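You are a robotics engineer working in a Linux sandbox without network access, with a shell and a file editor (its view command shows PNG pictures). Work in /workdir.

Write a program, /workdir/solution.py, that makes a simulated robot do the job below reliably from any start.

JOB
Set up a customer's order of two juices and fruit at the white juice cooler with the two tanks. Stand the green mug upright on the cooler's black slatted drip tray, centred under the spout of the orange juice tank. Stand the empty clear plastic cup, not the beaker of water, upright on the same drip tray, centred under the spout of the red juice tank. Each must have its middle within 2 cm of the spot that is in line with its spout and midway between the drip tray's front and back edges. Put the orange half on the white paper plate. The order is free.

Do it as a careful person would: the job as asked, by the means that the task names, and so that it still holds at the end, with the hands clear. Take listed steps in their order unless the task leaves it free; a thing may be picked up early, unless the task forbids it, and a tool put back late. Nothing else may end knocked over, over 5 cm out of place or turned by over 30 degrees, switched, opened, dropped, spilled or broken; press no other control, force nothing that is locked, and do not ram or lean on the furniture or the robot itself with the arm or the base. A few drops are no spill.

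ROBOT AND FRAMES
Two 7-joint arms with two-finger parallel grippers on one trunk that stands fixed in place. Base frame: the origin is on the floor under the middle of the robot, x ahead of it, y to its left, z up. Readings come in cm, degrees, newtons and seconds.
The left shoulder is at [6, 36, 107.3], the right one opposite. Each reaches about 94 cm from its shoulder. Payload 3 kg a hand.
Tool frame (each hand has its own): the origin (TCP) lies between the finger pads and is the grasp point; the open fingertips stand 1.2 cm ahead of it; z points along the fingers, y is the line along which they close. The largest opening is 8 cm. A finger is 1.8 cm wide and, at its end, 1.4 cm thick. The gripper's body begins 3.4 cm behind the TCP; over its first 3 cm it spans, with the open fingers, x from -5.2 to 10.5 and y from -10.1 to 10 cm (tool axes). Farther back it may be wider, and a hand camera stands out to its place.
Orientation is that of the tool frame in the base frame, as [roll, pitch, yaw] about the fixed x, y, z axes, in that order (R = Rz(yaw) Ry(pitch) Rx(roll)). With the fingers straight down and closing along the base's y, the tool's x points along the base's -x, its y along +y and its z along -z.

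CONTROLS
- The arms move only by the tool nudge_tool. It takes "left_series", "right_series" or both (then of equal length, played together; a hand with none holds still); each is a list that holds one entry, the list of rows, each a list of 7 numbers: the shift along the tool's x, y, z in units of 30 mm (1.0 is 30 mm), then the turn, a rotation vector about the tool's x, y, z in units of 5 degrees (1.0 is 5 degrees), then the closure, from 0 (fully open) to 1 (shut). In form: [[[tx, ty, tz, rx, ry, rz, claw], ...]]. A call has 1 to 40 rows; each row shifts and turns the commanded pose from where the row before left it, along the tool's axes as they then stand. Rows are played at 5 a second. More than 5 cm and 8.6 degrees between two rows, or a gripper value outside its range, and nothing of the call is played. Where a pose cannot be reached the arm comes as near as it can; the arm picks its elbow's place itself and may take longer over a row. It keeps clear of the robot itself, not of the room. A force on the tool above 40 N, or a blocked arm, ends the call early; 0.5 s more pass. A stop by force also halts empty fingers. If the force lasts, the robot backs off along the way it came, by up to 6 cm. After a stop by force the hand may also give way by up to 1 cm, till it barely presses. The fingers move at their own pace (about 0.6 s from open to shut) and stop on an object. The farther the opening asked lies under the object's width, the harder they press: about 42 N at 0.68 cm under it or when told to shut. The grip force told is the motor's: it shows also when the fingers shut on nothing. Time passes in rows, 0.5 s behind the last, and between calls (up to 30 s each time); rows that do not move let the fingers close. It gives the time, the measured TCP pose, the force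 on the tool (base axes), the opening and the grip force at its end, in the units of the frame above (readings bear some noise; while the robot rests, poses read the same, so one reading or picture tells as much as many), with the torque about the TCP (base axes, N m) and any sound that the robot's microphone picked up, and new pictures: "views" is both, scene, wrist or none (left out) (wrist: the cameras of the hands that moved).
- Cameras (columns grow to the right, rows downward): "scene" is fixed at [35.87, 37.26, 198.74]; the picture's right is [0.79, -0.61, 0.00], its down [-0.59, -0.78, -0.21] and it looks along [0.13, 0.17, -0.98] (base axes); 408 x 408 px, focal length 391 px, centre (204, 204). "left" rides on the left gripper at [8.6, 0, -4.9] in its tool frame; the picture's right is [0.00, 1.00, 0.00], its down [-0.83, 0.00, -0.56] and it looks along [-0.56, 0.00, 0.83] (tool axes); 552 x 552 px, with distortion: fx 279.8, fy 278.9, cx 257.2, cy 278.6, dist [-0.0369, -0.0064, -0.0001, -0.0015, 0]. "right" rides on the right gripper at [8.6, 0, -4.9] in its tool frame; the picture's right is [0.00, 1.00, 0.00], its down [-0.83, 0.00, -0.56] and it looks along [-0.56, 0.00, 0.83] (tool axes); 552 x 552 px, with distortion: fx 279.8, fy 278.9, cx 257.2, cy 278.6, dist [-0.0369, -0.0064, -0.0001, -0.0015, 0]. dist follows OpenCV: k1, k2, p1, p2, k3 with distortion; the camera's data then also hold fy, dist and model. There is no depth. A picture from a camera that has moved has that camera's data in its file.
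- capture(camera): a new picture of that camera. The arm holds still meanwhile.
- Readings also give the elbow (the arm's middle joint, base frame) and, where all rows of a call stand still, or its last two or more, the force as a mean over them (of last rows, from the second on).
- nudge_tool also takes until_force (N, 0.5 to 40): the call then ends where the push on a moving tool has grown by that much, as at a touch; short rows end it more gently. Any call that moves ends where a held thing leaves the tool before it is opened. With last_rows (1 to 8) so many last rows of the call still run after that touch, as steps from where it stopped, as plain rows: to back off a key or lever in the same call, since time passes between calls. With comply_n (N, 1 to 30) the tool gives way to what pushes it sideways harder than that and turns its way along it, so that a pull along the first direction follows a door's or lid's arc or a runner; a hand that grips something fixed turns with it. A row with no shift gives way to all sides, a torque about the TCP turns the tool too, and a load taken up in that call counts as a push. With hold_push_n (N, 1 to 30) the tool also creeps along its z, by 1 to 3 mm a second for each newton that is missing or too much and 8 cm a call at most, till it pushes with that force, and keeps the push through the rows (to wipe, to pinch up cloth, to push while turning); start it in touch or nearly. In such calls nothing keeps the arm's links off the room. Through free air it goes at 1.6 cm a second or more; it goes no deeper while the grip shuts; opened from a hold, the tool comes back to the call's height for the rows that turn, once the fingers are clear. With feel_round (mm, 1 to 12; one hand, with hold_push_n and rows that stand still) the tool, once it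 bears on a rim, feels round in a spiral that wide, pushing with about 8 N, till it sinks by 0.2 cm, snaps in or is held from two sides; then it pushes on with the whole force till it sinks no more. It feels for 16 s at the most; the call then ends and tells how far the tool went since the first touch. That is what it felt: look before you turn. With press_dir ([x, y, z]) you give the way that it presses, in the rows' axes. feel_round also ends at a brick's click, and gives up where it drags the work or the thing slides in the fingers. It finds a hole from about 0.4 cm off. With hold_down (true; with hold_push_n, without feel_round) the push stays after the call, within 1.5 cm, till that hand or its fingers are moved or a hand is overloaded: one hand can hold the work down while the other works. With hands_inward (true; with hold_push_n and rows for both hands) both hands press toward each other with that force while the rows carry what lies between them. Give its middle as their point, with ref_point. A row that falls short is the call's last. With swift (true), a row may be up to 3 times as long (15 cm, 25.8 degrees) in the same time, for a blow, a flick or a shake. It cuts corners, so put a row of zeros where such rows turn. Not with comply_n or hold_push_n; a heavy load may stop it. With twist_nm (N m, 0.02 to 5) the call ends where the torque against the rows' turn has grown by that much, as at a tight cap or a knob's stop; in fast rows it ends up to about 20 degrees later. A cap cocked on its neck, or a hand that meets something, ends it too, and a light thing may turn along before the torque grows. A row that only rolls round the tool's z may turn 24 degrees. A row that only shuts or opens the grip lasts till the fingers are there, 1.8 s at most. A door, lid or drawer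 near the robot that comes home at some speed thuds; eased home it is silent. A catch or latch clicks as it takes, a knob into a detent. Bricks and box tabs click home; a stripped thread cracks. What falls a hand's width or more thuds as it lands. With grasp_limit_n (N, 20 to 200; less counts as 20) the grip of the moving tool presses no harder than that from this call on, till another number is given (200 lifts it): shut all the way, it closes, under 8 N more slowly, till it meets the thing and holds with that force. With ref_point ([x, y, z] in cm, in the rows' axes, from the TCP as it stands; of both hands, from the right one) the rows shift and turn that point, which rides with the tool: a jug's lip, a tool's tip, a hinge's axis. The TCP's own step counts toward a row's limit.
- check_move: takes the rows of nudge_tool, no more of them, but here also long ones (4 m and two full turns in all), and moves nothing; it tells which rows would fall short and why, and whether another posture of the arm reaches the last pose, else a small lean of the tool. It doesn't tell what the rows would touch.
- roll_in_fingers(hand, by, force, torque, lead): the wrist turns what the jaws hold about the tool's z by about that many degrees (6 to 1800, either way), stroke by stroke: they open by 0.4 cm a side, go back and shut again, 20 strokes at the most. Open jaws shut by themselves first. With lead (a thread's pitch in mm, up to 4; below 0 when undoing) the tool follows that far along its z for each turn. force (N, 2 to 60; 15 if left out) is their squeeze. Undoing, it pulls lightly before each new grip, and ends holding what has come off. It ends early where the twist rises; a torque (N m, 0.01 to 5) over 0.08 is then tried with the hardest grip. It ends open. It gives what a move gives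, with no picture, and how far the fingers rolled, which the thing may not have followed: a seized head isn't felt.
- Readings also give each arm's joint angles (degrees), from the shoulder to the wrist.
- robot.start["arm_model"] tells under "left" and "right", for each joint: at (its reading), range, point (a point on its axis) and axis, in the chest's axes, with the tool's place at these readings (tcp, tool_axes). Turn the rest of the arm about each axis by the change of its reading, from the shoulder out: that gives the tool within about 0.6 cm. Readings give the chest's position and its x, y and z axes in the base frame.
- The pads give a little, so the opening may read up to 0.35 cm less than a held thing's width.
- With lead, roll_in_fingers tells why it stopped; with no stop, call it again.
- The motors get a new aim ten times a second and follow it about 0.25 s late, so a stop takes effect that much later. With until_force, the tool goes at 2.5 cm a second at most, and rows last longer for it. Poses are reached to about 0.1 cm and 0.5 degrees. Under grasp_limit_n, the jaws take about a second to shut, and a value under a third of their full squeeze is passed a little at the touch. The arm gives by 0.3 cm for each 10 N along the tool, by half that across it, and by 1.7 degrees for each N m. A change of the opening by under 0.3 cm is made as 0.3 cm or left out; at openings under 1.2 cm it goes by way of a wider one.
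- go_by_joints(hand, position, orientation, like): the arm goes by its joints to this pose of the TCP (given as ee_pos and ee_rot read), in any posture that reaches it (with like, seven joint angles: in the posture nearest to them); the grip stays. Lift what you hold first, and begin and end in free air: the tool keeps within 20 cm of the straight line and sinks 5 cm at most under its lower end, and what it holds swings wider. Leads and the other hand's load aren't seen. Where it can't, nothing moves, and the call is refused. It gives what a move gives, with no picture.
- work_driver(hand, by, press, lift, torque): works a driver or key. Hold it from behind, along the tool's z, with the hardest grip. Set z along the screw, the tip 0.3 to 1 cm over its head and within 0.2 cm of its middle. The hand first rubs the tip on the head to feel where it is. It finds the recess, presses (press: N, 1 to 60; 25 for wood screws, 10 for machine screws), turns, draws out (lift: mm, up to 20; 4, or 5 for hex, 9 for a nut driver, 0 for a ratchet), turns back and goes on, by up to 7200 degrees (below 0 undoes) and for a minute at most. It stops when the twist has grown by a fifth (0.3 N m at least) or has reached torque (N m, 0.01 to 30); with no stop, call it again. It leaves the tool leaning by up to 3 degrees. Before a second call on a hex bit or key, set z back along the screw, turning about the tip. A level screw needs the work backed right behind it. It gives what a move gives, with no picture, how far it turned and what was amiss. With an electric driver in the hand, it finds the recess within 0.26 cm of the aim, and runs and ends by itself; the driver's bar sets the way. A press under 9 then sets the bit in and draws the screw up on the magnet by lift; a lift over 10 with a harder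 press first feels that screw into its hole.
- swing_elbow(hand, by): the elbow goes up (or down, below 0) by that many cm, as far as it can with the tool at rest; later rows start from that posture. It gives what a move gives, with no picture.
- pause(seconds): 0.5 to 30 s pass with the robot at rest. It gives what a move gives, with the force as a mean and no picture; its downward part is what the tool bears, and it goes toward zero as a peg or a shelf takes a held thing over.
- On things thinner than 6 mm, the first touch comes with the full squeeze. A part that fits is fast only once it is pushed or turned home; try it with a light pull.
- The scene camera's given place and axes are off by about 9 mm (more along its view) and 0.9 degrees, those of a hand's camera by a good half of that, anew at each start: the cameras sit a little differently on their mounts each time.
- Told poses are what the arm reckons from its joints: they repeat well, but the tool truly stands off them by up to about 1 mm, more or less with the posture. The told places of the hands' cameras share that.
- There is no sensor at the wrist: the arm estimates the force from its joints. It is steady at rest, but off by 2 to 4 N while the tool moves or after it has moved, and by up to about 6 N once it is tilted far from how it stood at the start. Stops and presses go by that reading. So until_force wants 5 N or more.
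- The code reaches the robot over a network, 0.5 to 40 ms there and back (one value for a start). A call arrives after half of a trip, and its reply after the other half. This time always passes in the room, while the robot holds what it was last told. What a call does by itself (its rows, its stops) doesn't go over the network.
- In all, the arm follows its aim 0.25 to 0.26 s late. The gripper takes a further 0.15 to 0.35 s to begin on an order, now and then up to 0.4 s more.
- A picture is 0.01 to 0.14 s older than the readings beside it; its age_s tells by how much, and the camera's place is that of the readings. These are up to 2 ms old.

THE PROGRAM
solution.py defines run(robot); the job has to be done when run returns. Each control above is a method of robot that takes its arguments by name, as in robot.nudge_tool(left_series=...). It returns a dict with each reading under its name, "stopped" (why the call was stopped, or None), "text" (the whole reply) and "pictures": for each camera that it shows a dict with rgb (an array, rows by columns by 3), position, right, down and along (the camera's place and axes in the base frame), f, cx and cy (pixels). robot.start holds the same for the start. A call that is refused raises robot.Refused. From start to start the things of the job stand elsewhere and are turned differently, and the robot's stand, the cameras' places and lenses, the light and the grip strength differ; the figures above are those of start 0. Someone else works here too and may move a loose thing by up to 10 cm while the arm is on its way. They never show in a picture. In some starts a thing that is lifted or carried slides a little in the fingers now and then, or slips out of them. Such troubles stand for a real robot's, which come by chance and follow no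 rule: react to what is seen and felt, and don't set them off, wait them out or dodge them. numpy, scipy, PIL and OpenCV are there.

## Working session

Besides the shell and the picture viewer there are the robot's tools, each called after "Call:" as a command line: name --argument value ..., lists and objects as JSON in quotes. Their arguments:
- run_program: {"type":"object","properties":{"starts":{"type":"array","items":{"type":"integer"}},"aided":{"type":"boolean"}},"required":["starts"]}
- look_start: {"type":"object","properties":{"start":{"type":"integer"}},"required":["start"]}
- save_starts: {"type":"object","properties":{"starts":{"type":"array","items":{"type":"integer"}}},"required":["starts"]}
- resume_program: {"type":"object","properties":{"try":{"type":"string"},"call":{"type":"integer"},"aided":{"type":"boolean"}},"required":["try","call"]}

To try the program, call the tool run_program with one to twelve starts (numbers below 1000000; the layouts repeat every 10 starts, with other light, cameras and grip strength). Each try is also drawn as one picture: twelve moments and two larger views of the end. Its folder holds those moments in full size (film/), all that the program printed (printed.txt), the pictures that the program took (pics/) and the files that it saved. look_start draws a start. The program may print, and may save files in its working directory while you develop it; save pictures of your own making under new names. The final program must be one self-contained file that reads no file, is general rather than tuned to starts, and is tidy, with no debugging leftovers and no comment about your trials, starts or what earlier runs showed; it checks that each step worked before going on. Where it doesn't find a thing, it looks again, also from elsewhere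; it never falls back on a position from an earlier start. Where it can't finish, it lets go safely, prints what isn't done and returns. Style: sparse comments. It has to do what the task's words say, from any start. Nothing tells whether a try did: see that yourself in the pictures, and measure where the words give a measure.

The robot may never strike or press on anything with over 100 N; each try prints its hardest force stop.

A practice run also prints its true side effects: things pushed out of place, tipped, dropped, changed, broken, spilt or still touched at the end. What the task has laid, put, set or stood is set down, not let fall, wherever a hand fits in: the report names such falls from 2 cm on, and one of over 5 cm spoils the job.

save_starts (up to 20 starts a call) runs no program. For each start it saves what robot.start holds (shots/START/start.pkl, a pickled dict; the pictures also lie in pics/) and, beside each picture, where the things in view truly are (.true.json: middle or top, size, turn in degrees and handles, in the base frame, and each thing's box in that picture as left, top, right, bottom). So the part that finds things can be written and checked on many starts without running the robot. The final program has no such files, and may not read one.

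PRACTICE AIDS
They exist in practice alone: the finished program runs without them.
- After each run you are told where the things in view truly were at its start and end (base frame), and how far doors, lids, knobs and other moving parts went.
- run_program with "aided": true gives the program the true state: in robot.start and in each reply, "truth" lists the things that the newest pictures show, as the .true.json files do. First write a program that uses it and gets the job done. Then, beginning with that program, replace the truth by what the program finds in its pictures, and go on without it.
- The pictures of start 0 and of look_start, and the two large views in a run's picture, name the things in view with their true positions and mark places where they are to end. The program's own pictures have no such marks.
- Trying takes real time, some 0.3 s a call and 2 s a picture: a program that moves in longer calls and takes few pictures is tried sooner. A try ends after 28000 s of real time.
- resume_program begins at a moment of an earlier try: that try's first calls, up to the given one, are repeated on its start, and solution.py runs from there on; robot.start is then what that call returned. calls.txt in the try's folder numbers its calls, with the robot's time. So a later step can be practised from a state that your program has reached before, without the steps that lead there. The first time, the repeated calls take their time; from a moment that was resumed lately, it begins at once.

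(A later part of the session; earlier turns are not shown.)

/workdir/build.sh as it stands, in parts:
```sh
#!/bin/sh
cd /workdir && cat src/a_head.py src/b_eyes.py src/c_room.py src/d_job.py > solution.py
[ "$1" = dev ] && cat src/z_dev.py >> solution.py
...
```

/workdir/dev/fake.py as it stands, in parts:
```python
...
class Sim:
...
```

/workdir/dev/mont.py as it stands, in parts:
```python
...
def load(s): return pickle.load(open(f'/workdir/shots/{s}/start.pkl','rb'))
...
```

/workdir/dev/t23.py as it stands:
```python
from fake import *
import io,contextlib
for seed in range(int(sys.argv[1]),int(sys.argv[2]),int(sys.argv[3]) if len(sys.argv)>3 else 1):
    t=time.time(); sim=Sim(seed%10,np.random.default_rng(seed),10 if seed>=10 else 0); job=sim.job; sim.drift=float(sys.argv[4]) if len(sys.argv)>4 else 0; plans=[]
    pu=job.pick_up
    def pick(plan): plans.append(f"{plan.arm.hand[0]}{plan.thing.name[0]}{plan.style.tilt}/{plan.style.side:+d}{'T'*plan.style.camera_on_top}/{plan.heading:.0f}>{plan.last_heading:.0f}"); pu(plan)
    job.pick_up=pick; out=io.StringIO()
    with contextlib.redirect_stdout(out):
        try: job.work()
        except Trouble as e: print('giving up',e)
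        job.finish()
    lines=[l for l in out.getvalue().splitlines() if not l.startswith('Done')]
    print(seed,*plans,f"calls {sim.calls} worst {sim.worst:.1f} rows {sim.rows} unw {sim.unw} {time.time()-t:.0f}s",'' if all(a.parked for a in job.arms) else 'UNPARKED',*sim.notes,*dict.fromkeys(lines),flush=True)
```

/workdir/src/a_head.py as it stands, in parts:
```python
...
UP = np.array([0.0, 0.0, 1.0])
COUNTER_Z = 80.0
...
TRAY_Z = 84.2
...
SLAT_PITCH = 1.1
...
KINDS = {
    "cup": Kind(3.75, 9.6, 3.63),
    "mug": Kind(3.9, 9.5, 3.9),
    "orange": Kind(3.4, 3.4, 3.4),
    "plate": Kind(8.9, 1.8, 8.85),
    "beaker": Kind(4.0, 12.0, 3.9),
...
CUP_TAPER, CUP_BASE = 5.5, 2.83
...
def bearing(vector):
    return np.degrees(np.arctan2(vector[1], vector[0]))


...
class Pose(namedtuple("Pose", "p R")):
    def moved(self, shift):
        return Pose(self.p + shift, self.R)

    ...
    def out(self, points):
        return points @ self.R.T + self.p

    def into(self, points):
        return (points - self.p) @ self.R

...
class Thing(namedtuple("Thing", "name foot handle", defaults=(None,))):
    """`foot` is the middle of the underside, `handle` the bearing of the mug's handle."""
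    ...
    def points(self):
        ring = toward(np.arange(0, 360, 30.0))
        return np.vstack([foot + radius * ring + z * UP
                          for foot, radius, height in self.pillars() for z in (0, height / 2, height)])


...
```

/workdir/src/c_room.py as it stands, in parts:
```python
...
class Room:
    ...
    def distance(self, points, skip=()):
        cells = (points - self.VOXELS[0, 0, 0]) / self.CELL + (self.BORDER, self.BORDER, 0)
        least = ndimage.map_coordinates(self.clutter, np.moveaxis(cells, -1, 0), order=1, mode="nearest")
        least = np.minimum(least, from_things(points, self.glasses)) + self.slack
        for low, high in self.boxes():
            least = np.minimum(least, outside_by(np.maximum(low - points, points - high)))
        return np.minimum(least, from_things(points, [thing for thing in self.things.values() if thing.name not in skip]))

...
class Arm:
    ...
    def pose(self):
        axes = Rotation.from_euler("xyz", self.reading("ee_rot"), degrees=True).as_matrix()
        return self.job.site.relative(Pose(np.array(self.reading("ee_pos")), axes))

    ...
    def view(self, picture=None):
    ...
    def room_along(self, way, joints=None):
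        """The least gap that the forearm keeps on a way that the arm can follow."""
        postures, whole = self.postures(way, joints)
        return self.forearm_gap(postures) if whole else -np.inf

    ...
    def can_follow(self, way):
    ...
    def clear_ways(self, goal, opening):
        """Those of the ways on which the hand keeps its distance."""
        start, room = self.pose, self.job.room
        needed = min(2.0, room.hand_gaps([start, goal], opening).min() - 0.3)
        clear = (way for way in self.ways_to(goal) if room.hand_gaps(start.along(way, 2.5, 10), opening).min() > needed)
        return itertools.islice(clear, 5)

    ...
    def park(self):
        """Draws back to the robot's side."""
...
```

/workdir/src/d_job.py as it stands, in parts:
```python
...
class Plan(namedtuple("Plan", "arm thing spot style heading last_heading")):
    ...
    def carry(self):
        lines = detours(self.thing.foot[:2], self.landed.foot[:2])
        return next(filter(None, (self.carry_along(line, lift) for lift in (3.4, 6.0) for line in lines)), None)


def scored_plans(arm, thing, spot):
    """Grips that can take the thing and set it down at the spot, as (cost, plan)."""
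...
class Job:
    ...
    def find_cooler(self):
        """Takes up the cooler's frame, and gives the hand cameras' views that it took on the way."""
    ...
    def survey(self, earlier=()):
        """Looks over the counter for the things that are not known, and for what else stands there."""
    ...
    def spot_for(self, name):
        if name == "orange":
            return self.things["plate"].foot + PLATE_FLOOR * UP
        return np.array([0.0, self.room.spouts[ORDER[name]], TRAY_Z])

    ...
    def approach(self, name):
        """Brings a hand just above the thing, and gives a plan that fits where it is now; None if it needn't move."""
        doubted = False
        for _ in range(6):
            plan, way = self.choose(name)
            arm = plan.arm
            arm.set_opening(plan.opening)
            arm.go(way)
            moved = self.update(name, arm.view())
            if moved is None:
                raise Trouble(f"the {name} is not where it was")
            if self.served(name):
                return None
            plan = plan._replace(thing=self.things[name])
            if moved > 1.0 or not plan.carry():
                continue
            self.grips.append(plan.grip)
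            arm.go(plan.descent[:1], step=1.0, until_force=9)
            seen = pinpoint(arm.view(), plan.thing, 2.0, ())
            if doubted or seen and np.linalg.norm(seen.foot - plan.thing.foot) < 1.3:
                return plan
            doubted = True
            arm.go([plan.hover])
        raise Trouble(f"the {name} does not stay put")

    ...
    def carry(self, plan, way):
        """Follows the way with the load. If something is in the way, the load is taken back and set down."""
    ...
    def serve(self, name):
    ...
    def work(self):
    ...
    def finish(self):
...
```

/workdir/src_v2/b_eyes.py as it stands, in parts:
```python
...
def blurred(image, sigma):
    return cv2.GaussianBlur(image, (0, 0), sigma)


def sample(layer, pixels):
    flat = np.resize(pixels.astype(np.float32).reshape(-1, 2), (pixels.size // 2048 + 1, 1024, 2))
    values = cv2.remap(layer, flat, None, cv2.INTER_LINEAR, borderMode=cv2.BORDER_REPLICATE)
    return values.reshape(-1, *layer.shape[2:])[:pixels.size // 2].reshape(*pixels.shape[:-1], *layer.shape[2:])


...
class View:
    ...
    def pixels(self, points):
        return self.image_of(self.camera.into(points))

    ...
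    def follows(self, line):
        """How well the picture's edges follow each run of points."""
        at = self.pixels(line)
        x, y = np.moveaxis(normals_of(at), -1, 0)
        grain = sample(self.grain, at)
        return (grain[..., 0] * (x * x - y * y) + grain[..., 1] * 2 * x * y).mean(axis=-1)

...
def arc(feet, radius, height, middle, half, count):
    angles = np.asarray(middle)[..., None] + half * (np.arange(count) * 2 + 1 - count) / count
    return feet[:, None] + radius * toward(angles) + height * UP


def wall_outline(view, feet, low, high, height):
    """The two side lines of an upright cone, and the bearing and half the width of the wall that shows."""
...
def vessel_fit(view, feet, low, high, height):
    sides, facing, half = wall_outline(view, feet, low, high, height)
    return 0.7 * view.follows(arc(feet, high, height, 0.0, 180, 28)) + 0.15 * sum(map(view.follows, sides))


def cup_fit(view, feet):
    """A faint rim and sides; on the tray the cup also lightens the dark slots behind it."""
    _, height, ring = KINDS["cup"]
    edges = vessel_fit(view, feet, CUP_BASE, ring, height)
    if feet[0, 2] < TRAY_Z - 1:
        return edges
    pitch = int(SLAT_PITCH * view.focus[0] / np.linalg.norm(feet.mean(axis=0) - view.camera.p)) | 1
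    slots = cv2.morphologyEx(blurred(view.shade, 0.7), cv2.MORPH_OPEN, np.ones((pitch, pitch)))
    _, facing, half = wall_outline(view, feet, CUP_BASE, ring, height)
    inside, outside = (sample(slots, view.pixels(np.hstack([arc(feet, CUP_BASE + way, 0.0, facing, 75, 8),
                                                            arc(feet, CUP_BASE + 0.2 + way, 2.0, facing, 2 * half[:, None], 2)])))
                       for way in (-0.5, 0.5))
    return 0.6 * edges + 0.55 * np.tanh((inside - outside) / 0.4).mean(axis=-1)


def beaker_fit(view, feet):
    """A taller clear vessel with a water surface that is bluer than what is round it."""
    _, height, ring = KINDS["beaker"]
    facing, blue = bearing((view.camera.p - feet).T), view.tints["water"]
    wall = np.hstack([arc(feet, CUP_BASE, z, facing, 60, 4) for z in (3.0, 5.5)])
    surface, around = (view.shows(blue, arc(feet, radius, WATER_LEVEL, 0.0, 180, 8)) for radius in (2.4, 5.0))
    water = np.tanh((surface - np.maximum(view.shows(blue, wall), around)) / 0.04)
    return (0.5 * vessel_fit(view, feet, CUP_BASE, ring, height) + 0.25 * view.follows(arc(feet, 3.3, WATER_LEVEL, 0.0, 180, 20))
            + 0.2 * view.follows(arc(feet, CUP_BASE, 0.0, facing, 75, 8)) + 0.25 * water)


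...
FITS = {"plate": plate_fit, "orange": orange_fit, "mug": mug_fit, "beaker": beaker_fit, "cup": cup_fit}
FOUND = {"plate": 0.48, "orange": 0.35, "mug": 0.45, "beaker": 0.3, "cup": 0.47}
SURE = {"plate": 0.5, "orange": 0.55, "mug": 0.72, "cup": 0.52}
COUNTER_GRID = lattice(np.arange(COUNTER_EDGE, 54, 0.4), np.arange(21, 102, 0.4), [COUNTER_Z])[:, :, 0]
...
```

```bash
cd /workdir && python3 - <<'EOF'
p='src/b_eyes.py'; s=open(p).read()
a=s.index('def cup_fit(view, feet):'); b=s.index('def beaker_fit(')
s=s[:a]+'''def cup_fit(view, feet):
    """A faint rim and sides. From low down the base tells more than the rim; on the tray the cup lightens the slots."""
    _, height, ring = KINDS["cup"]
    edges = vessel_fit(view, feet, CUP_BASE, ring, height)
    sides, facing, half = wall_outline(view, feet, CUP_BASE, ring, height)
    if feet[0, 2] < TRAY_Z - 1:
        if view.camera.p[2] > COUNTER_Z + height + 15:
            return edges
        return 0.5 * edges + 0.1 * sum(map(view.follows, sides)) + 0.3 * view.follows(arc(feet, CUP_BASE, 0.0, facing, 75, 10))
    pitch = int(SLAT_PITCH * view.focus[0] / np.linalg.norm(feet.mean(axis=0) - view.camera.p)) | 1
    slots = cv2.morphologyEx(blurred(view.shade, 0.7), cv2.MORPH_OPEN, np.ones((pitch, pitch)))

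    def lightness(out):
        line = np.hstack([arc(feet, CUP_BASE + out, 0.0, facing, 75, 8),
                          arc(feet, CUP_BASE + 0.2 + out, 2.0, facing, 2 * half[:, None], 2)])
        return sample(slots, view.pixels(line))

    return 0.6 * edges + 0.55 * np.tanh((lightness(-0.5) - lightness(0.5)) / 0.4).mean(axis=-1)


'''+s[b:]
s=s.replace('"beaker": 0.3, "cup": 0.47}','"beaker": 0.3, "cup": 0.45}').replace('"mug": 0.72, "cup": 0.52}','"mug": 0.72, "cup": 0.5}')
open(p,'w').write(s)
p='src/d_job.py'; s=open(p).read()
s=s.replace('''            if moved > 1.0 or not plan.carry():
                continue
''','''            if moved > 1.0 or not plan.carry():
                doubted = False
                continue
''')
open(p,'w').write(s)
EOF
./build.sh dev; cd dev; OMP_NUM_THREADS=1 python3 t29.py 010 2>&1 | grep cup;  OMP_NUM_THREADS=1 timeout 400 python3 t23.py 10 30
```

```text
1485 solution.py
approach cup hover 0.84/0.3 0.69/0.4 0.68/0.4 0.67/0.7 0.77/0.1 0.74/0.1 0.80/0.1 0.79/0.2 0.81/0.2 0.85/0.5 0.74/0.4 0.86/0.3 0.88/0.2 0.70/0.2 0.69/0.2 0.68/0.2 0.69/0.4 0.79/0.2 0.82/0.3 0.82/0.4
approach cup low 0.78/0.2 0.29/0.3 0.53/0.5 0.53/0.3 0.70/0.1 0.76/0.2 0.73/0.1 0.79/0.2 0.70/0.2 0.68/0.5 0.41/0.2 0.62/0.1 0.52/0.3 0.54/0.5 0.63/0.1 0.70/0.4
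transfer cup low 0.98/0.4 0.82/0.3 0.87/0.3 0.91/0.3 0.91/0.2 0.93/0.2 0.94/0.3 0.82/0.4 0.98/0.5
10 lc30/+1/0>15 lm30/+1/15>30 lo0/+0/8>0 calls 57 worst 6.0 rows 395 unw 1 7s  moved plate [ 4. 70.]
11 rc30/-1/-15>-15 rm30/+1/30>30 lo25/+0T/8>0 calls 63 worst 6.1 rows 492 unw 4 15s  moved cup [ 0. 35.]
12 lc30/+1/15>15 lm30/+1/15>30 lo0/+0/8>0 calls 56 worst 6.5 rows 394 unw 2 9s  moved orange [24. 70.]
13 rc30/+1/15>15 lm30/+1/0>15 lo25/+0T/-8>-8 calls 63 worst 8.1 rows 499 unw 5 8s  moved plate [ 7. 69.]
14 rc30/-1/-15>-15 lm38/-1/-75>-45 lo25/+0T/-30>-30 calls 69 worst 4.0 rows 504 unw 4 13s  moved cup [-1. 33.]
15 rc30/+1/15>15 lm30/+1/15>30 lo46/+0T/-30>-22 calls 63 worst 5.2 rows 477 unw 3 8s  moved plate [ 4. 73.]
16 rc38/-1/-60>-30 lm30/+1/15>30 lo25/+0T/-15>-15 calls 68 worst 4.4 rows 510 unw 4 11s  moved orange [32. 59.]
17 rc38/+1/30>30 lm30/+1/15>30 lo0/+0/22>22 calls 66 worst 6.8 rows 445 unw 8 17s  moved orange [22. 60.] far unwind far unwind far unwind far unwind far unwind far unwind
18 rc30/-1/0>-15 lm30/+1/15>15 lo0/+0/0>0 calls 61 worst 5.5 rows 443 unw 4 8s  moved plate [ 9. 73.]
19 rc30/+1/-15>15 lm30/+1/30>30 lo25/+0T/-15>-15 calls 61 worst 7.1 rows 475 unw 5 8s  moved orange [23. 77.]
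20 lc30/+1/0>15 lm30/+1/15>30 lo0/+0/8>0 calls 57 worst 6.0 rows 394 unw 1 7s  moved plate [ 7. 68.]
21 rc38/-1/-30>-30 lm30/+1/15>15 lo25/+0T/8>0 calls 63 worst 7.9 rows 522 unw 3 13s  moved mug [-0. 56.]
22 lc30/+1/15>15 lm30/+1/15>30 lo18/+0/0>0 calls 56 worst 6.5 rows 394 unw 2 6s  moved plate [-1. 77.]
23 rc30/-1/0>-15 lm30/+1/0>15 lo25/+0T/-8>-8 calls 64 worst 7.2 rows 507 unw 4 9s  moved cup [ 2. 45.]
24 rc30/-1/-60>-15 rm30/+1/0>15 lo25/+0T/-30>-30 calls 72 worst 2.8 rows 541 unw 4 12s  moved mug [ 6. 31.]
25 rc30/+1/15>15 lm30/+1/15>30 lo46/+0T/-22>-22 calls 63 worst 6.0 rows 477 unw 3 9s  moved orange [40. 59.]
26 rc38/-1/-60>-30 lm30/+1/15>30 lo18/+0/0>0 calls 62 worst 4.4 rows 461 unw 4 9s  moved plate [ 3. 62.]
27 rc38/-1/-30>-30 lm30/+1/15>30 lo0/+0/22>22 calls 65 worst 6.8 rows 448 unw 8 15s  moved cup [ 3. 29.] far unwind far unwind far unwind far unwind far unwind far unwind
28 rc30/-1/0>-15 lm30/+1/15>15 lo0/+0/0>0 calls 61 worst 5.5 rows 452 unw 4 11s  moved orange [-1. 44.]
29 rc30/+1/-15>15 lm30/+1/30>30 lo25/+0T/30>0 calls 61 worst 6.0 rows 468 unw 5 8s  moved plate [ 5. 74.]
```

```bash
cd /workdir/dev && python3 - <<'EOF'
from fake import *
RM=pickle.load(open('/workdir/dev/rooms.pkl','rb'))
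for k in range(10):
    e,f,h,th,site,gl=RM[k]; F=Pose(*site)
    sh=[F.into(np.array([6,y,107.3])) for y in(36,-36)]
    print(k,'robot',F.into(np.zeros(3))[:2].round(0),round(-bearing(F.R[:,0])),*[f"{n} {t[1][:2].round(0)} {min(np.linalg.norm(t[1]-s) for s in sh):.0f}" for n,t in th.items()],'spots',[round(min(np.linalg.norm(np.array([0,y,84.2])-s) for s in sh)) for y in(10,-10)])
EOF
cat > t37.py <<'EOF'
from fake import *
import io,contextlib
for seed in range(int(sys.argv[1]),int(sys.argv[2])):
    rng=np.random.default_rng(seed); t=time.time(); sim=Sim(seed%10,rng,10); job=sim.job; plans=[]
    old=job.site
    if abs(bearing(old.R[:,0]))<10:
        job.site=old.moved((rng.uniform(-3,3) if old.p[0]>50 else rng.uniform(0,3),rng.uniform(-5,5),0))
    else: job.site=old.moved((rng.uniform(-4,4),rng.uniform(-4,4),0))
    box={'plate':(2,14,48,80),'cup':(-4,12,24,42),'mug':(-4.5,15,26,56),'orange':(-2,38,40,72)}
    for _ in range(10000):
        sim.world.clear()
        for n,b in box.items(): sim.world[n]=Thing(n,np.array([rng.uniform(*b[:2]),rng.uniform(*b[2:]),80.]),rng.choice([-90.,-90,-90,0,90,180]) if n=='mug' else None)
        if all(sim.R.distance(th.points()+.5*UP,[n]).min()>1.0 and min(np.linalg.norm(th.foot-a.shoulder) for a in job.arms)<92 for n,th in sim.world.items()): break
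    desc=' '.join(f"{n[0]}{th.foot[:2].round(0)}{th.handle if n=='mug' else ''}" for n,th in sim.world.items())
    pu=job.pick_up
    def pick(plan): plans.append(f"{plan.arm.hand[0]}{plan.thing.name[0]}{plan.style.tilt}/{plan.style.side:+d}{'T'*plan.style.camera_on_top}/{plan.heading:.0f}>{plan.last_heading:.0f}"); pu(plan)
    job.pick_up=pick; out=io.StringIO()
    with contextlib.redirect_stdout(out):
        try: job.work()
        except Trouble as e: print('giving up',e)
        job.finish()
    lines=[l for l in out.getvalue().splitlines() if not l.startswith('Done')]
    notes=[n for n in dict.fromkeys(sim.notes)]
    print(seed,*plans,f"worst {sim.worst:.1f} {time.time()-t:.0f}s",'' if all(a.parked for a in job.arms) else 'UNPARKED',*notes,*dict.fromkeys(lines),desc if lines else '',flush=True)
EOF
OMP_NUM_THREADS=1 timeout 570 python3 t37.py 100 160
```

```text
0 robot [-77.  22.] -45 plate [ 3. 66.] 61 orange [25. 66.] 80 mug [12. 35.] 65 cup [-1. 24.] 57 spots [62, 75]
1 robot [-62.  32.] 0 plate [19. 48.] 81 orange [31. 67.] 90 mug [-5. 57.] 59 cup [-2. 31.] 69 spots [62, 60]
2 robot [-77.  22.] -45 plate [ 3. 77.] 66 orange [27. 65.] 81 mug [ 9. 40.] 62 cup [-5. 24.] 54 spots [62, 75]
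3 robot [-72.  27.] 0 plate [ 4. 71.] 75 orange [19. 43.] 91 mug [13. 32.] 88 cup [-4. 39.] 72 spots [72, 69]
4 robot [-56.  37.] 0 plate [ 3. 51.] 64 orange [32. 55.] 89 mug [11. 27.] 72 cup [-1. 26.] 61 spots [56, 57]
5 robot [-56.  27.] 0 plate [ 8. 75.] 66 orange [39. 55.] 94 mug [ 4. 42.] 64 cup [-1. 25.] 66 spots [59, 56]
6 robot [-56.  27.] 0 plate [ 4. 67.] 61 orange [27. 56.] 82 mug [11. 46.] 70 cup [ 8. 28.] 74 spots [59, 56]
7 robot [-46.  37.] 0 plate [11. 79.] 59 orange [27. 61.] 73 mug [-5. 45.] 53 cup [-1. 25.] 54 spots [47, 48]
8 robot [-72.  22.] 0 plate [ 5. 74.] 77 orange [-1. 53.] 70 mug [12. 38.] 85 cup [ 2. 37.] 76 spots [73, 70]
9 robot [-66.  22.] 0 plate [ 9. 71.] 75 orange [24. 68.] 89 mug [ 2. 53.] 68 cup [ 2. 25.] 76 spots [69, 65]
100 lc30/-1/-15>-15 lm30/-1/-75>-15 lo0/+0/-8>-22 worst 4.3 7s  moved plate [16. 76.] 
101 lm30/-1/-30>-30 lo0/+0/30>0 worst 7.2 378s  moved mug [ 4. 29.] Putting off the cup: there is no clear way to move the cup. Not done: the cup is not under the red juice's spout. p[ 6. 76.] c[-2. 40.] m[-3. 27.]180.0 o[ 1. 58.]
102 lc30/+1/15>15 lm30/+1/15>30 lo0/+0/0>0 worst 5.8 7s  moved mug [ 7. 50.] 
103 rc30/+1/15>15 lm30/+1/15>15 lo18/+0/8>0 worst 7.7 9s  moved orange [ 8. 59.] 
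104 rc30/-1/-15>-15 rm30/-1/-75>-15 lo18/+0/15>0 worst 4.0 9s  moved orange [32. 66.] 
105 rc30/-1/0>-15 lm30/+1/15>30 lo0/+0/15>0 worst 7.1 9s  moved mug [-1. 34.] 
106 rc38/+1/30>30 lm30/+1/15>30 lo0/+0/0>0 worst 7.1 12s  moved orange [18. 66.] 
107 rc30/+1/15>15 lm30/-1/-75>-15 lo0/+0/-22>-22 worst 5.7 17s  moved cup [ 3. 34.] swingl0 
108 rm30/+1/30>30 lo18/+0/0>8 worst 8.0 19s  moved cup [15. 37.] Putting off the cup: there is no clear way to move the cup. Not done: the cup is not under the red juice's spout. p[12. 78.] c[ 6. 33.] m[-3. 40.]-90.0 o[ 8. 44.]
109 lm30/+1/8>22 lo0/+0/0>0 rc30/-1/-45>-22 worst 5.7 21s  moved orange [ 0. 42.] Putting off the cup: there is no clear way to move the cup. p[ 9. 75.] c[10. 28.] m[ 1. 34.]-90.0 o[ 3. 50.]
110 lc30/+1/-15>15 lm30/+1/15>30 lo0/+0/15>8 worst 5.2 9s  moved orange [20. 46.] 
111 rc30/+1/45>15 rm30/+1/15>30 lo0/+0/0>0 worst 6.3 16s  moved mug [ 9. 37.] 
112 lc30/+1/-15>15 lm30/+1/15>30 lo25/+0T/22>0 worst 5.0 13s  moved cup [ 4. 26.] 
113 rc30/+1/0>15 rm30/-1/-45>-30 lo25/+0T/0>0 worst 6.4 9s  moved mug [ 5. 29.] 
114 rc38/-1/-30>-30 rm30/+1/15>30 lo38/+0T/-22>-22 worst 5.3 15s  moved cup [ 6. 36.] 
115 rc30/+1/15>15 rm30/-1/-15>-30 lo25/+0T/0>0 worst 6.7 9s  moved orange [29. 64.] 
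116 rc30/+1/15>15 lm30/-1/-90>-30 lo0/+0/0>0 worst 4.0 10s  moved cup [ 3. 37.] 
```

```bash
cd /workdir/dev && cat t24.py; python3 - <<'EOF'
s=open('t37.py').read()
a=s.index("    rng=np.random"); b=s.index("    pu=job.pick_up")
body=s[a:b]
open('rnd.py','w').write("from fake import *\ndef random_case(seed):\n"+body+"    return sim,job,desc\n")
open('t37.py','w').write(s[:a].replace('from fake','from rnd')+"    sim,job,desc=random_case(seed); t=time.time(); plans=[]\n"+s[b:])
EOF
cat > t38.py <<'EOF'
from rnd import *
seed=int(sys.argv[1]); name=sys.argv[2]
sim,job,desc=random_case(seed); print(desc,job.site.p)
job.survey(job.find_cooler())
for n in sys.argv[3:]: job.serve(n); print(n,job.things[n])
for a in job.arms: a.park(); print(a.hand,a.parked,a.pose.p,a.joints)
t=time.time()
allp=sorted([(c,i,p) for arm in job.arms for i,(c,p) in enumerate(scored_plans(arm,job.things[name],job.spot_for(name)))],key=lambda e:e[:2])
print(len(allp),time.time()-t,job.things[name])
for c,_,p in allp[:14]:
    t=time.time(); carry=p.carry(); ways=list(p.arm.clear_ways(p.hover,p.opening))
    rest=[*p.descent,*carry[:-1:1+len(carry)//16],carry[-1],*p.leaving] if carry else []
    print(round(c,1),p.arm.hand,p.style[:3:2],p.heading,p.last_heading,'carry',bool(carry),'ways',[round(p.arm.room_along(w),1) for w in ways],[round(p.arm.room_along(w+rest),1) for w in ways],[p.arm.can_follow(w+rest) for w in ways],'%.1fs'%(time.time()-t))
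EOF
OMP_NUM_THREADS=1 timeout 300 python3 t38.py 101 cup mug orange
```

```text
from fake import *
import io,contextlib,collections
seed=int(sys.argv[1]); name=sys.argv[2]
sim=Sim(seed%10,np.random.default_rng(seed),10 if seed>=10 else 0); job=sim.job
with contextlib.redirect_stdout(io.StringIO()): job.work(); job.finish()
print({k:(t.foot.round(1),t.handle) for k,t in job.things.items()},[g.foot for g in job.room.glasses], job.site.into(np.zeros(3)))
th=job.things[name]
for arm in job.arms:
    P=sorted(scored_plans(arm,th,job.spot_for(name)),key=lambda e:e[0]); print(arm.hand,len(P),'plans'); seen=set()
    for c,p in P:
        k=(p.style,p.heading)
        if k in seen or len(seen)>9: continue
        seen.add(k); carry=p.carry(); ways=list(arm.clear_ways(p.hover,p.opening))
        print('  ',round(c,1),tuple(p.style[:3]),p.heading,p.last_heading,'carry',bool(carry),'ways',[(round(arm.forearm_gap(w),1),round(arm.forearm_gap(w+p.descent),1), carry and round(arm.forearm_gap(w+p.descent+carry+p.leaving),1)) for w in ways])
    if len(P)<5:
      for st in DOME_STYLES if name=='orange' else WALL_STYLES:
        r=[]
        for h in np.arange(-90.,91,15):
            p=Plan(arm,th,job.spot_for(name),st,h,h); r.append(f"{min(arm.ease(p.pick),arm.ease(p.hover)):.0f}/{job.room.hand_gaps([p.hover,*p.descent],p.opening,[name]).min():.1f}")
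        print('  ',tuple(st[:3]),*r)
p[ 6. 76.] c[-2. 40.] m[-3. 27.]180.0 o[ 1. 58.] [ 60.66 -29.15   0.  ]
mug Thing(name='mug', foot=array([ 0.95, 10.  , 84.2 ]), handle=np.float64(179.99999999999994))
orange Thing(name='orange', foot=array([ 6.15, 76.05, 80.  ]), handle=None)
left True [-28.69  97.14 118.  ] [-47.76 -26.85  -2.6  129.67  -1.21  77.16 -29.77]
right True [-28.69 -38.83 118.  ] [-47.76 -26.77  -2.61 129.61  -1.22  77.15 -29.79]
252 0.8898797035217285 Thing(name='cup', foot=array([-1.51, 40.46, 80.  ]), handle=None)
-7.6 right (30, 1) 15.0 15.0 carry False ways [np.float64(18.1), np.float64(18.8), np.float64(18.8), np.float64(18.8), np.float64(22.2)] [np.float64(18.1), np.float64(18.8), np.float64(18.8), np.float64(18.8), np.float64(22.2)] [True, True, True, True, True] 1.1s
-7.6 right (30, -1) -15.0 -15.0 carry False ways [np.float64(18.3), np.float64(18.8), np.float64(18.8), np.float64(18.8), np.float64(21.1)] [np.float64(18.3), np.float64(18.8), np.float64(18.8), np.float64(18.8), np.float64(21.1)] [True, True, True, True, True] 1.1s
-7.5 right (30, 1) 0.0 15.0 carry False ways [np.float64(18.3), np.float64(19.0), np.float64(19.0), np.float64(19.0), np.float64(22.3)] [np.float64(18.3), np.float64(19.0), np.float64(19.0), np.float64(19.0), np.float64(22.3)] [True, True, True, True, True] 1.2s
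-7.5 right (30, 1) 30.0 15.0 carry False ways [np.float64(17.3), np.float64(17.6), np.float64(17.6), np.float64(17.6), np.float64(20.8)] [np.float64(17.3), np.float64(17.6), np.float64(17.6), np.float64(17.6), np.float64(20.8)] [True, True, True, True, True] 1.2s
-7.5 right (30, -1) -30.0 -15.0 carry False ways [np.float64(19.3), np.float64(19.8), np.float64(19.8), np.float64(19.8), np.float64(22.9)] [np.float64(19.3), np.float64(19.8), np.float64(19.8), np.float64(19.8), np.float64(22.9)] [True, True, True, True, True] 1.0s
-7.5 right (30, -1) 0.0 -15.0 carry False ways [np.float64(16.4), np.float64(16.9), np.float64(16.9), np.float64(16.9), np.float64(19.1)] [np.float64(16.4), np.float64(16.9), np.float64(16.9), np.float64(16.9), np.float64(19.1)] [True, True, True, True, True] 1.0s
-7.4 right (30, 1) -15.0 15.0 carry False ways [np.float64(17.9), np.float64(18.5), np.float64(18.5), np.float64(18.5), np.float64(22.4)] [np.float64(17.9), np.float64(18.5), np.float64(18.5), np.float64(18.5), np.float64(22.4)] [True, True, True, True, True] 1.0s
-7.4 right (30, 1) 45.0 15.0 carry False ways [np.float64(9.8), np.float64(9.7), np.float64(9.7), np.float64(9.7), np.float64(19.1)] [np.float64(9.8), np.float64(9.7), np.float64(9.7), np.float64(9.7), np.float64(19.1)] [True, True, True, True, True] 1.0s
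-7.4 right (30, -1) -45.0 -15.0 carry False ways [np.float64(19.7), np.float64(20.1), np.float64(20.1), np.float64(20.1), np.float64(23.2)] [np.float64(19.7), np.float64(20.1), np.float64(20.1), np.float64(20.1), np.float64(23.2)] [True, True, True, True, True] 1.0s
-7.4 right (30, -1) 15.0 -15.0 carry False ways [np.float64(14.8), np.float64(13.8), np.float64(13.8), np.float64(13.8), np.float64(16.8)] [np.float64(14.8), np.float64(13.8), np.float64(13.8), np.float64(13.8), np.float64(16.8)] [True, True, True, True, True] 1.2s
-7.4 right (38, 1) 30.0 30.0 carry False ways [np.float64(18.6), np.float64(19.1), np.float64(19.1), np.float64(19.1), np.float64(21.5)] [np.float64(18.6), np.float64(19.1), np.float64(19.1), np.float64(19.1), np.float64(21.5)] [True, True, True, True, True] 1.3s
-7.4 right (38, -1) -30.0 -30.0 carry False ways [np.float64(21.0), np.float64(21.5), np.float64(21.5), np.float64(21.5), np.float64(21.9)] [np.float64(21.0), np.float64(21.5), np.float64(21.5), np.float64(21.5), np.float64(21.9)] [True, True, True, True, True] 1.3s
-7.3 right (30, 1) 60.0 15.0 carry False ways [np.float64(10.4), np.float64(10.0), np.float64(10.0), np.float64(10.0), np.float64(9.3)] [np.float64(10.4), np.float64(10.0), np.float64(10.0), np.float64(10.0), np.float64(9.3)] [True, True, True, True, True] 1.4s
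-7.3 right (30, -1) -60.0 -15.0 carry False ways [np.float64(19.4), np.float64(19.8), np.float64(19.8), np.float64(19.8), np.float64(23.7)] [np.float64(19.4), np.float64(19.8), np.float64(19.8), np.float64(19.8), np.float64(23.7)] [True, True, True, True, True] 1.1s
```

```bash
cd /workdir && ls && wc -l src/*.py && cat build.sh && cat src/a_head.py
```

```text
build.sh
dev
pics
runs
shots
solution.py
src
src_v1
src_v2
start0
  188 src/a_head.py
  371 src/b_eyes.py
  378 src/c_room.py
  454 src/d_job.py
   58 src/z_aid.py
   94 src/z_dev.py
   23 src/z_ik.py
   19 src/z_res.py
 1585 total
#!/bin/sh
cd /workdir && cat src/a_head.py src/b_eyes.py src/c_room.py src/d_job.py > solution.py
[ "$1" = dev ] && cat src/z_dev.py >> solution.py
python3 -c "import ast;ast.parse(open('/workdir/solution.py').read())" && wc -l solution.py
"""Stands the mug and the clear cup under the juice cooler's spouts and puts the orange half on the plate.

Lengths are in cm, angles in degrees. Planning is done in the cooler's frame: the origin lies on the
floor under the middle of the drip tray, x points into the counter, y along it to the left, z up.
"""
import contextlib
import functools
import heapq
import itertools
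from collections import namedtuple

import cv2
import numpy as np
from scipy import ndimage, optimize
from scipy.spatial.transform import Rotation

HANDS = ("left", "right")
UP = np.array([0.0, 0.0, 1.0])

COUNTER_Z = 80.0
COUNTER_EDGE = -7.5
TRAY_Z = 84.2
TRAY_HALF = np.array([5.3, 18.9])
SLAT_PITCH = 1.1
PADDLE_X, PADDLE_Z = 4.0, 99.9
SPOUT_SPREAD = 10.0
PLATE_FLOOR = 0.45
COOLER_BOXES = (
    ((-5.5, -19.3, 0.0), (6.0, 19.3, TRAY_Z)),
    ((5.7, -20.2, 0.0), (42.0, 20.2, 108.5)),
    ((0.2, -20.2, 108.0), (38.0, 20.2, 144.0)),
)
UNSURVEYED_BOXES = (
    ((0.2, -300.0, 0.0), (300.0, -20.2, 300.0)),
    ((10.0, 116.0, 0.0), (300.0, 300.0, 300.0)),
    ((63.0, -300.0, 0.0), (300.0, 300.0, 300.0)),
)
SPOUT_BOXES = (
    ((3.5, -1.3, 99.7), (6.0, 1.3, 108.0)),
    ((1.3, -1.3, 104.5), (4.0, 1.3, 108.0)),
)

Kind = namedtuple("Kind", "radius height ring")
KINDS = {
    "cup": Kind(3.75, 9.6, 3.63),
    "mug": Kind(3.9, 9.5, 3.9),
    "orange": Kind(3.4, 3.4, 3.4),
    "plate": Kind(8.9, 1.8, 8.85),
    "beaker": Kind(4.0, 12.0, 3.9),
}
WATER_LEVEL = 8.9
HANDLE_REACH = 7.7
HANDLE_LOOP = np.array([(5.3, 8.0), (6.6, 7.2), (7.15, 5.5), (6.6, 3.8), (5.3, 3.0)])
CUP_TAPER, CUP_BASE = 5.5, 2.83
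MAX_OPENING = 8.0


class Trouble(Exception):
    """A step did not work; the job looks again and tries anew."""


class Blocked(Trouble):
    """A thing cannot be moved as things stand."""


def turned(spin):
    return cv2.Rodrigues(np.asarray(spin, float))[0]


def about_z(angle):
    return turned(np.radians(angle) * UP)


def toward(angle):
    angle = np.radians(angle)
    return np.stack([np.cos(angle), np.sin(angle), np.zeros_like(angle)], axis=-1)


def bearing(vector):
    return np.degrees(np.arctan2(vector[1], vector[0]))


def angle_between(a, b):
    return abs((a - b + 180) % 360 - 180)


def unit(vector):
    return vector / max(np.linalg.norm(vector), 1e-9)


def lattice(*axes):
    return np.stack(np.meshgrid(*axes, indexing="ij"), axis=-1).astype(float)


def attitude(heading, tilt, lean=0.0, camera_on_top=False):
    """Tool axes for fingers that point `tilt` off straight down, towards `heading`."""
    axes = Rotation.from_euler("yxz", [180 - tilt, lean, heading], degrees=True).as_matrix()
    return axes @ about_z(180) if camera_on_top else axes


class Pose(namedtuple("Pose", "p R")):
    def moved(self, shift):
        return Pose(self.p + shift, self.R)

    def at(self, x=None, y=None, z=None):
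        return Pose(np.array([old if new is None else new for old, new in zip(self.p, (x, y, z))]), self.R)

    def out(self, points):
        return points @ self.R.T + self.p

    def into(self, points):
        return (points - self.p) @ self.R

    def turn_to(self, other):
        return Rotation.from_matrix(self.R.T @ other.R).as_rotvec()

    def relative(self, other):
        return Pose(self.into(other.p), self.R.T @ other.R)

    def then(self, other):
        return Pose(self.out(other.p), self.R @ other.R)

    def steps_to(self, other, step, turn):
        spin = self.turn_to(other)
        count = max(np.linalg.norm(other.p - self.p) / step, np.degrees(np.linalg.norm(spin)) / turn)
        count = max(1, int(np.ceil(count)))
        return [Pose(self.p + (other.p - self.p) * part, self.R @ turned(spin * part))
                for part in np.arange(1, count + 1) / count]

    def along(self, way, step, turn):
        return [pose for a, b in zip([self, *way], way) for pose in a.steps_to(b, step, turn)]


class Thing(namedtuple("Thing", "name foot handle", defaults=(None,))):
    """`foot` is the middle of the underside, `handle` the bearing of the mug's handle."""

    @property
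    def kind(self):
        return KINDS[self.name]

    @property
    def middle(self):
        """The foot of the middle of its outline, handle and all."""
        return self.foot if self.handle is None else self.foot + (HANDLE_REACH - self.kind.radius) / 2 * toward(self.handle)

    def pillars(self):
        """Upright cylinders (foot, radius, height) that enclose it."""
        body = [(self.foot, self.kind.radius, self.kind.height)]
        if self.handle is None:
            return body
        return body + [(self.foot + reach * toward(self.handle), 1.0, 9.0) for reach in (5.0, HANDLE_REACH - 1.0)]

    def points(self):
        ring = toward(np.arange(0, 360, 30.0))
        return np.vstack([foot + radius * ring + z * UP
                          for foot, radius, height in self.pillars() for z in (0, height / 2, height)])


# ---------------------------------------------------------------- the robot's shape

def box_points(low, high, step=2.0):
    return lattice(*[np.linspace(a, b, 2 + int((b - a) / step)) for a, b in zip(low, high)]).reshape(-1, 3)


HAND_POINTS = np.vstack([
    box_points((-2.0, -9.2, -10.0), (2.0, 9.2, -3.5), 2.6),
    lattice((-1.0, 1.0), (-10.1, 10.1), (-10.0, -7.8, -5.6, -3.5)).reshape(-1, 3),
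    box_points((-5.2, -1.7, -8.3), (-3.0, 1.7, -4.3)),
    [(x, y, z) for x, z in ((5.0, -7.8), (7.5, -6.3), (9.2, -4.6), (10.6, -6.6), (9.0, -8.2)) for y in (-1.6, 1.6)],
])
WRIST_BALLS = np.array([(0, 0, -13, 4.7), (0, 0, -17, 4.7), (0, 0, -21, 4.7), (0, 0, -25, 4.7), (0, -7, -14, 2.5), (0, 7, -14, 2.5)])
HAND_BALLS = np.array([(0, 0, -2, 5.0), (0, -7, -6.5, 4.5), (0, 7, -6.5, 4.5), (7.5, 0, -6.5, 4.0), (0, 0, -12, 6.0)])
# The forearm as balls: how far inward along the sixth joint's axis, how far back from the wrist, and the radius.
FOREARM_BALLS = np.array([(0, 0, 6.0), (7.5, 0, 6.0), (7.5, 9, 4.0), (4, 17, 5.5), (0, 24, 6.0), (0, 31, 6.5), (0, 38, 9.0)])
WRIST_BACK, WRIST_OFFSET, ARM_SPAN = 20.7, 8.8, (18.0, 71.9)
SHOULDER_RADIUS = 7.0
EASY_POSTURE = np.array([-45.0, -10, 0, 120, 0, 70, -30])
CAMERA_AT = np.array([8.6, 0.0, -4.9])


def finger_parts(opening):
    """Corner points of both fingers' tips and shanks in the tool frame."""
    parts = []
    for side in (-1, 1):
        tip = lattice((-0.9, 0.9), opening / 2 + np.array([0.0, 1.45]), (-0.6, 1.2)).reshape(-1, 3)
        knuckle = lattice((-1.2, 1.2), opening / 2 + np.array([0.9, 2.7]), (-3.4, -2.0)).reshape(-1, 3)
        parts += [tip * (1, side, 1), np.vstack([tip[(tip[:, 2] < 0) & (tip[:, 1] > opening / 2)], knuckle]) * (1, side, 1)]
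    return parts
```

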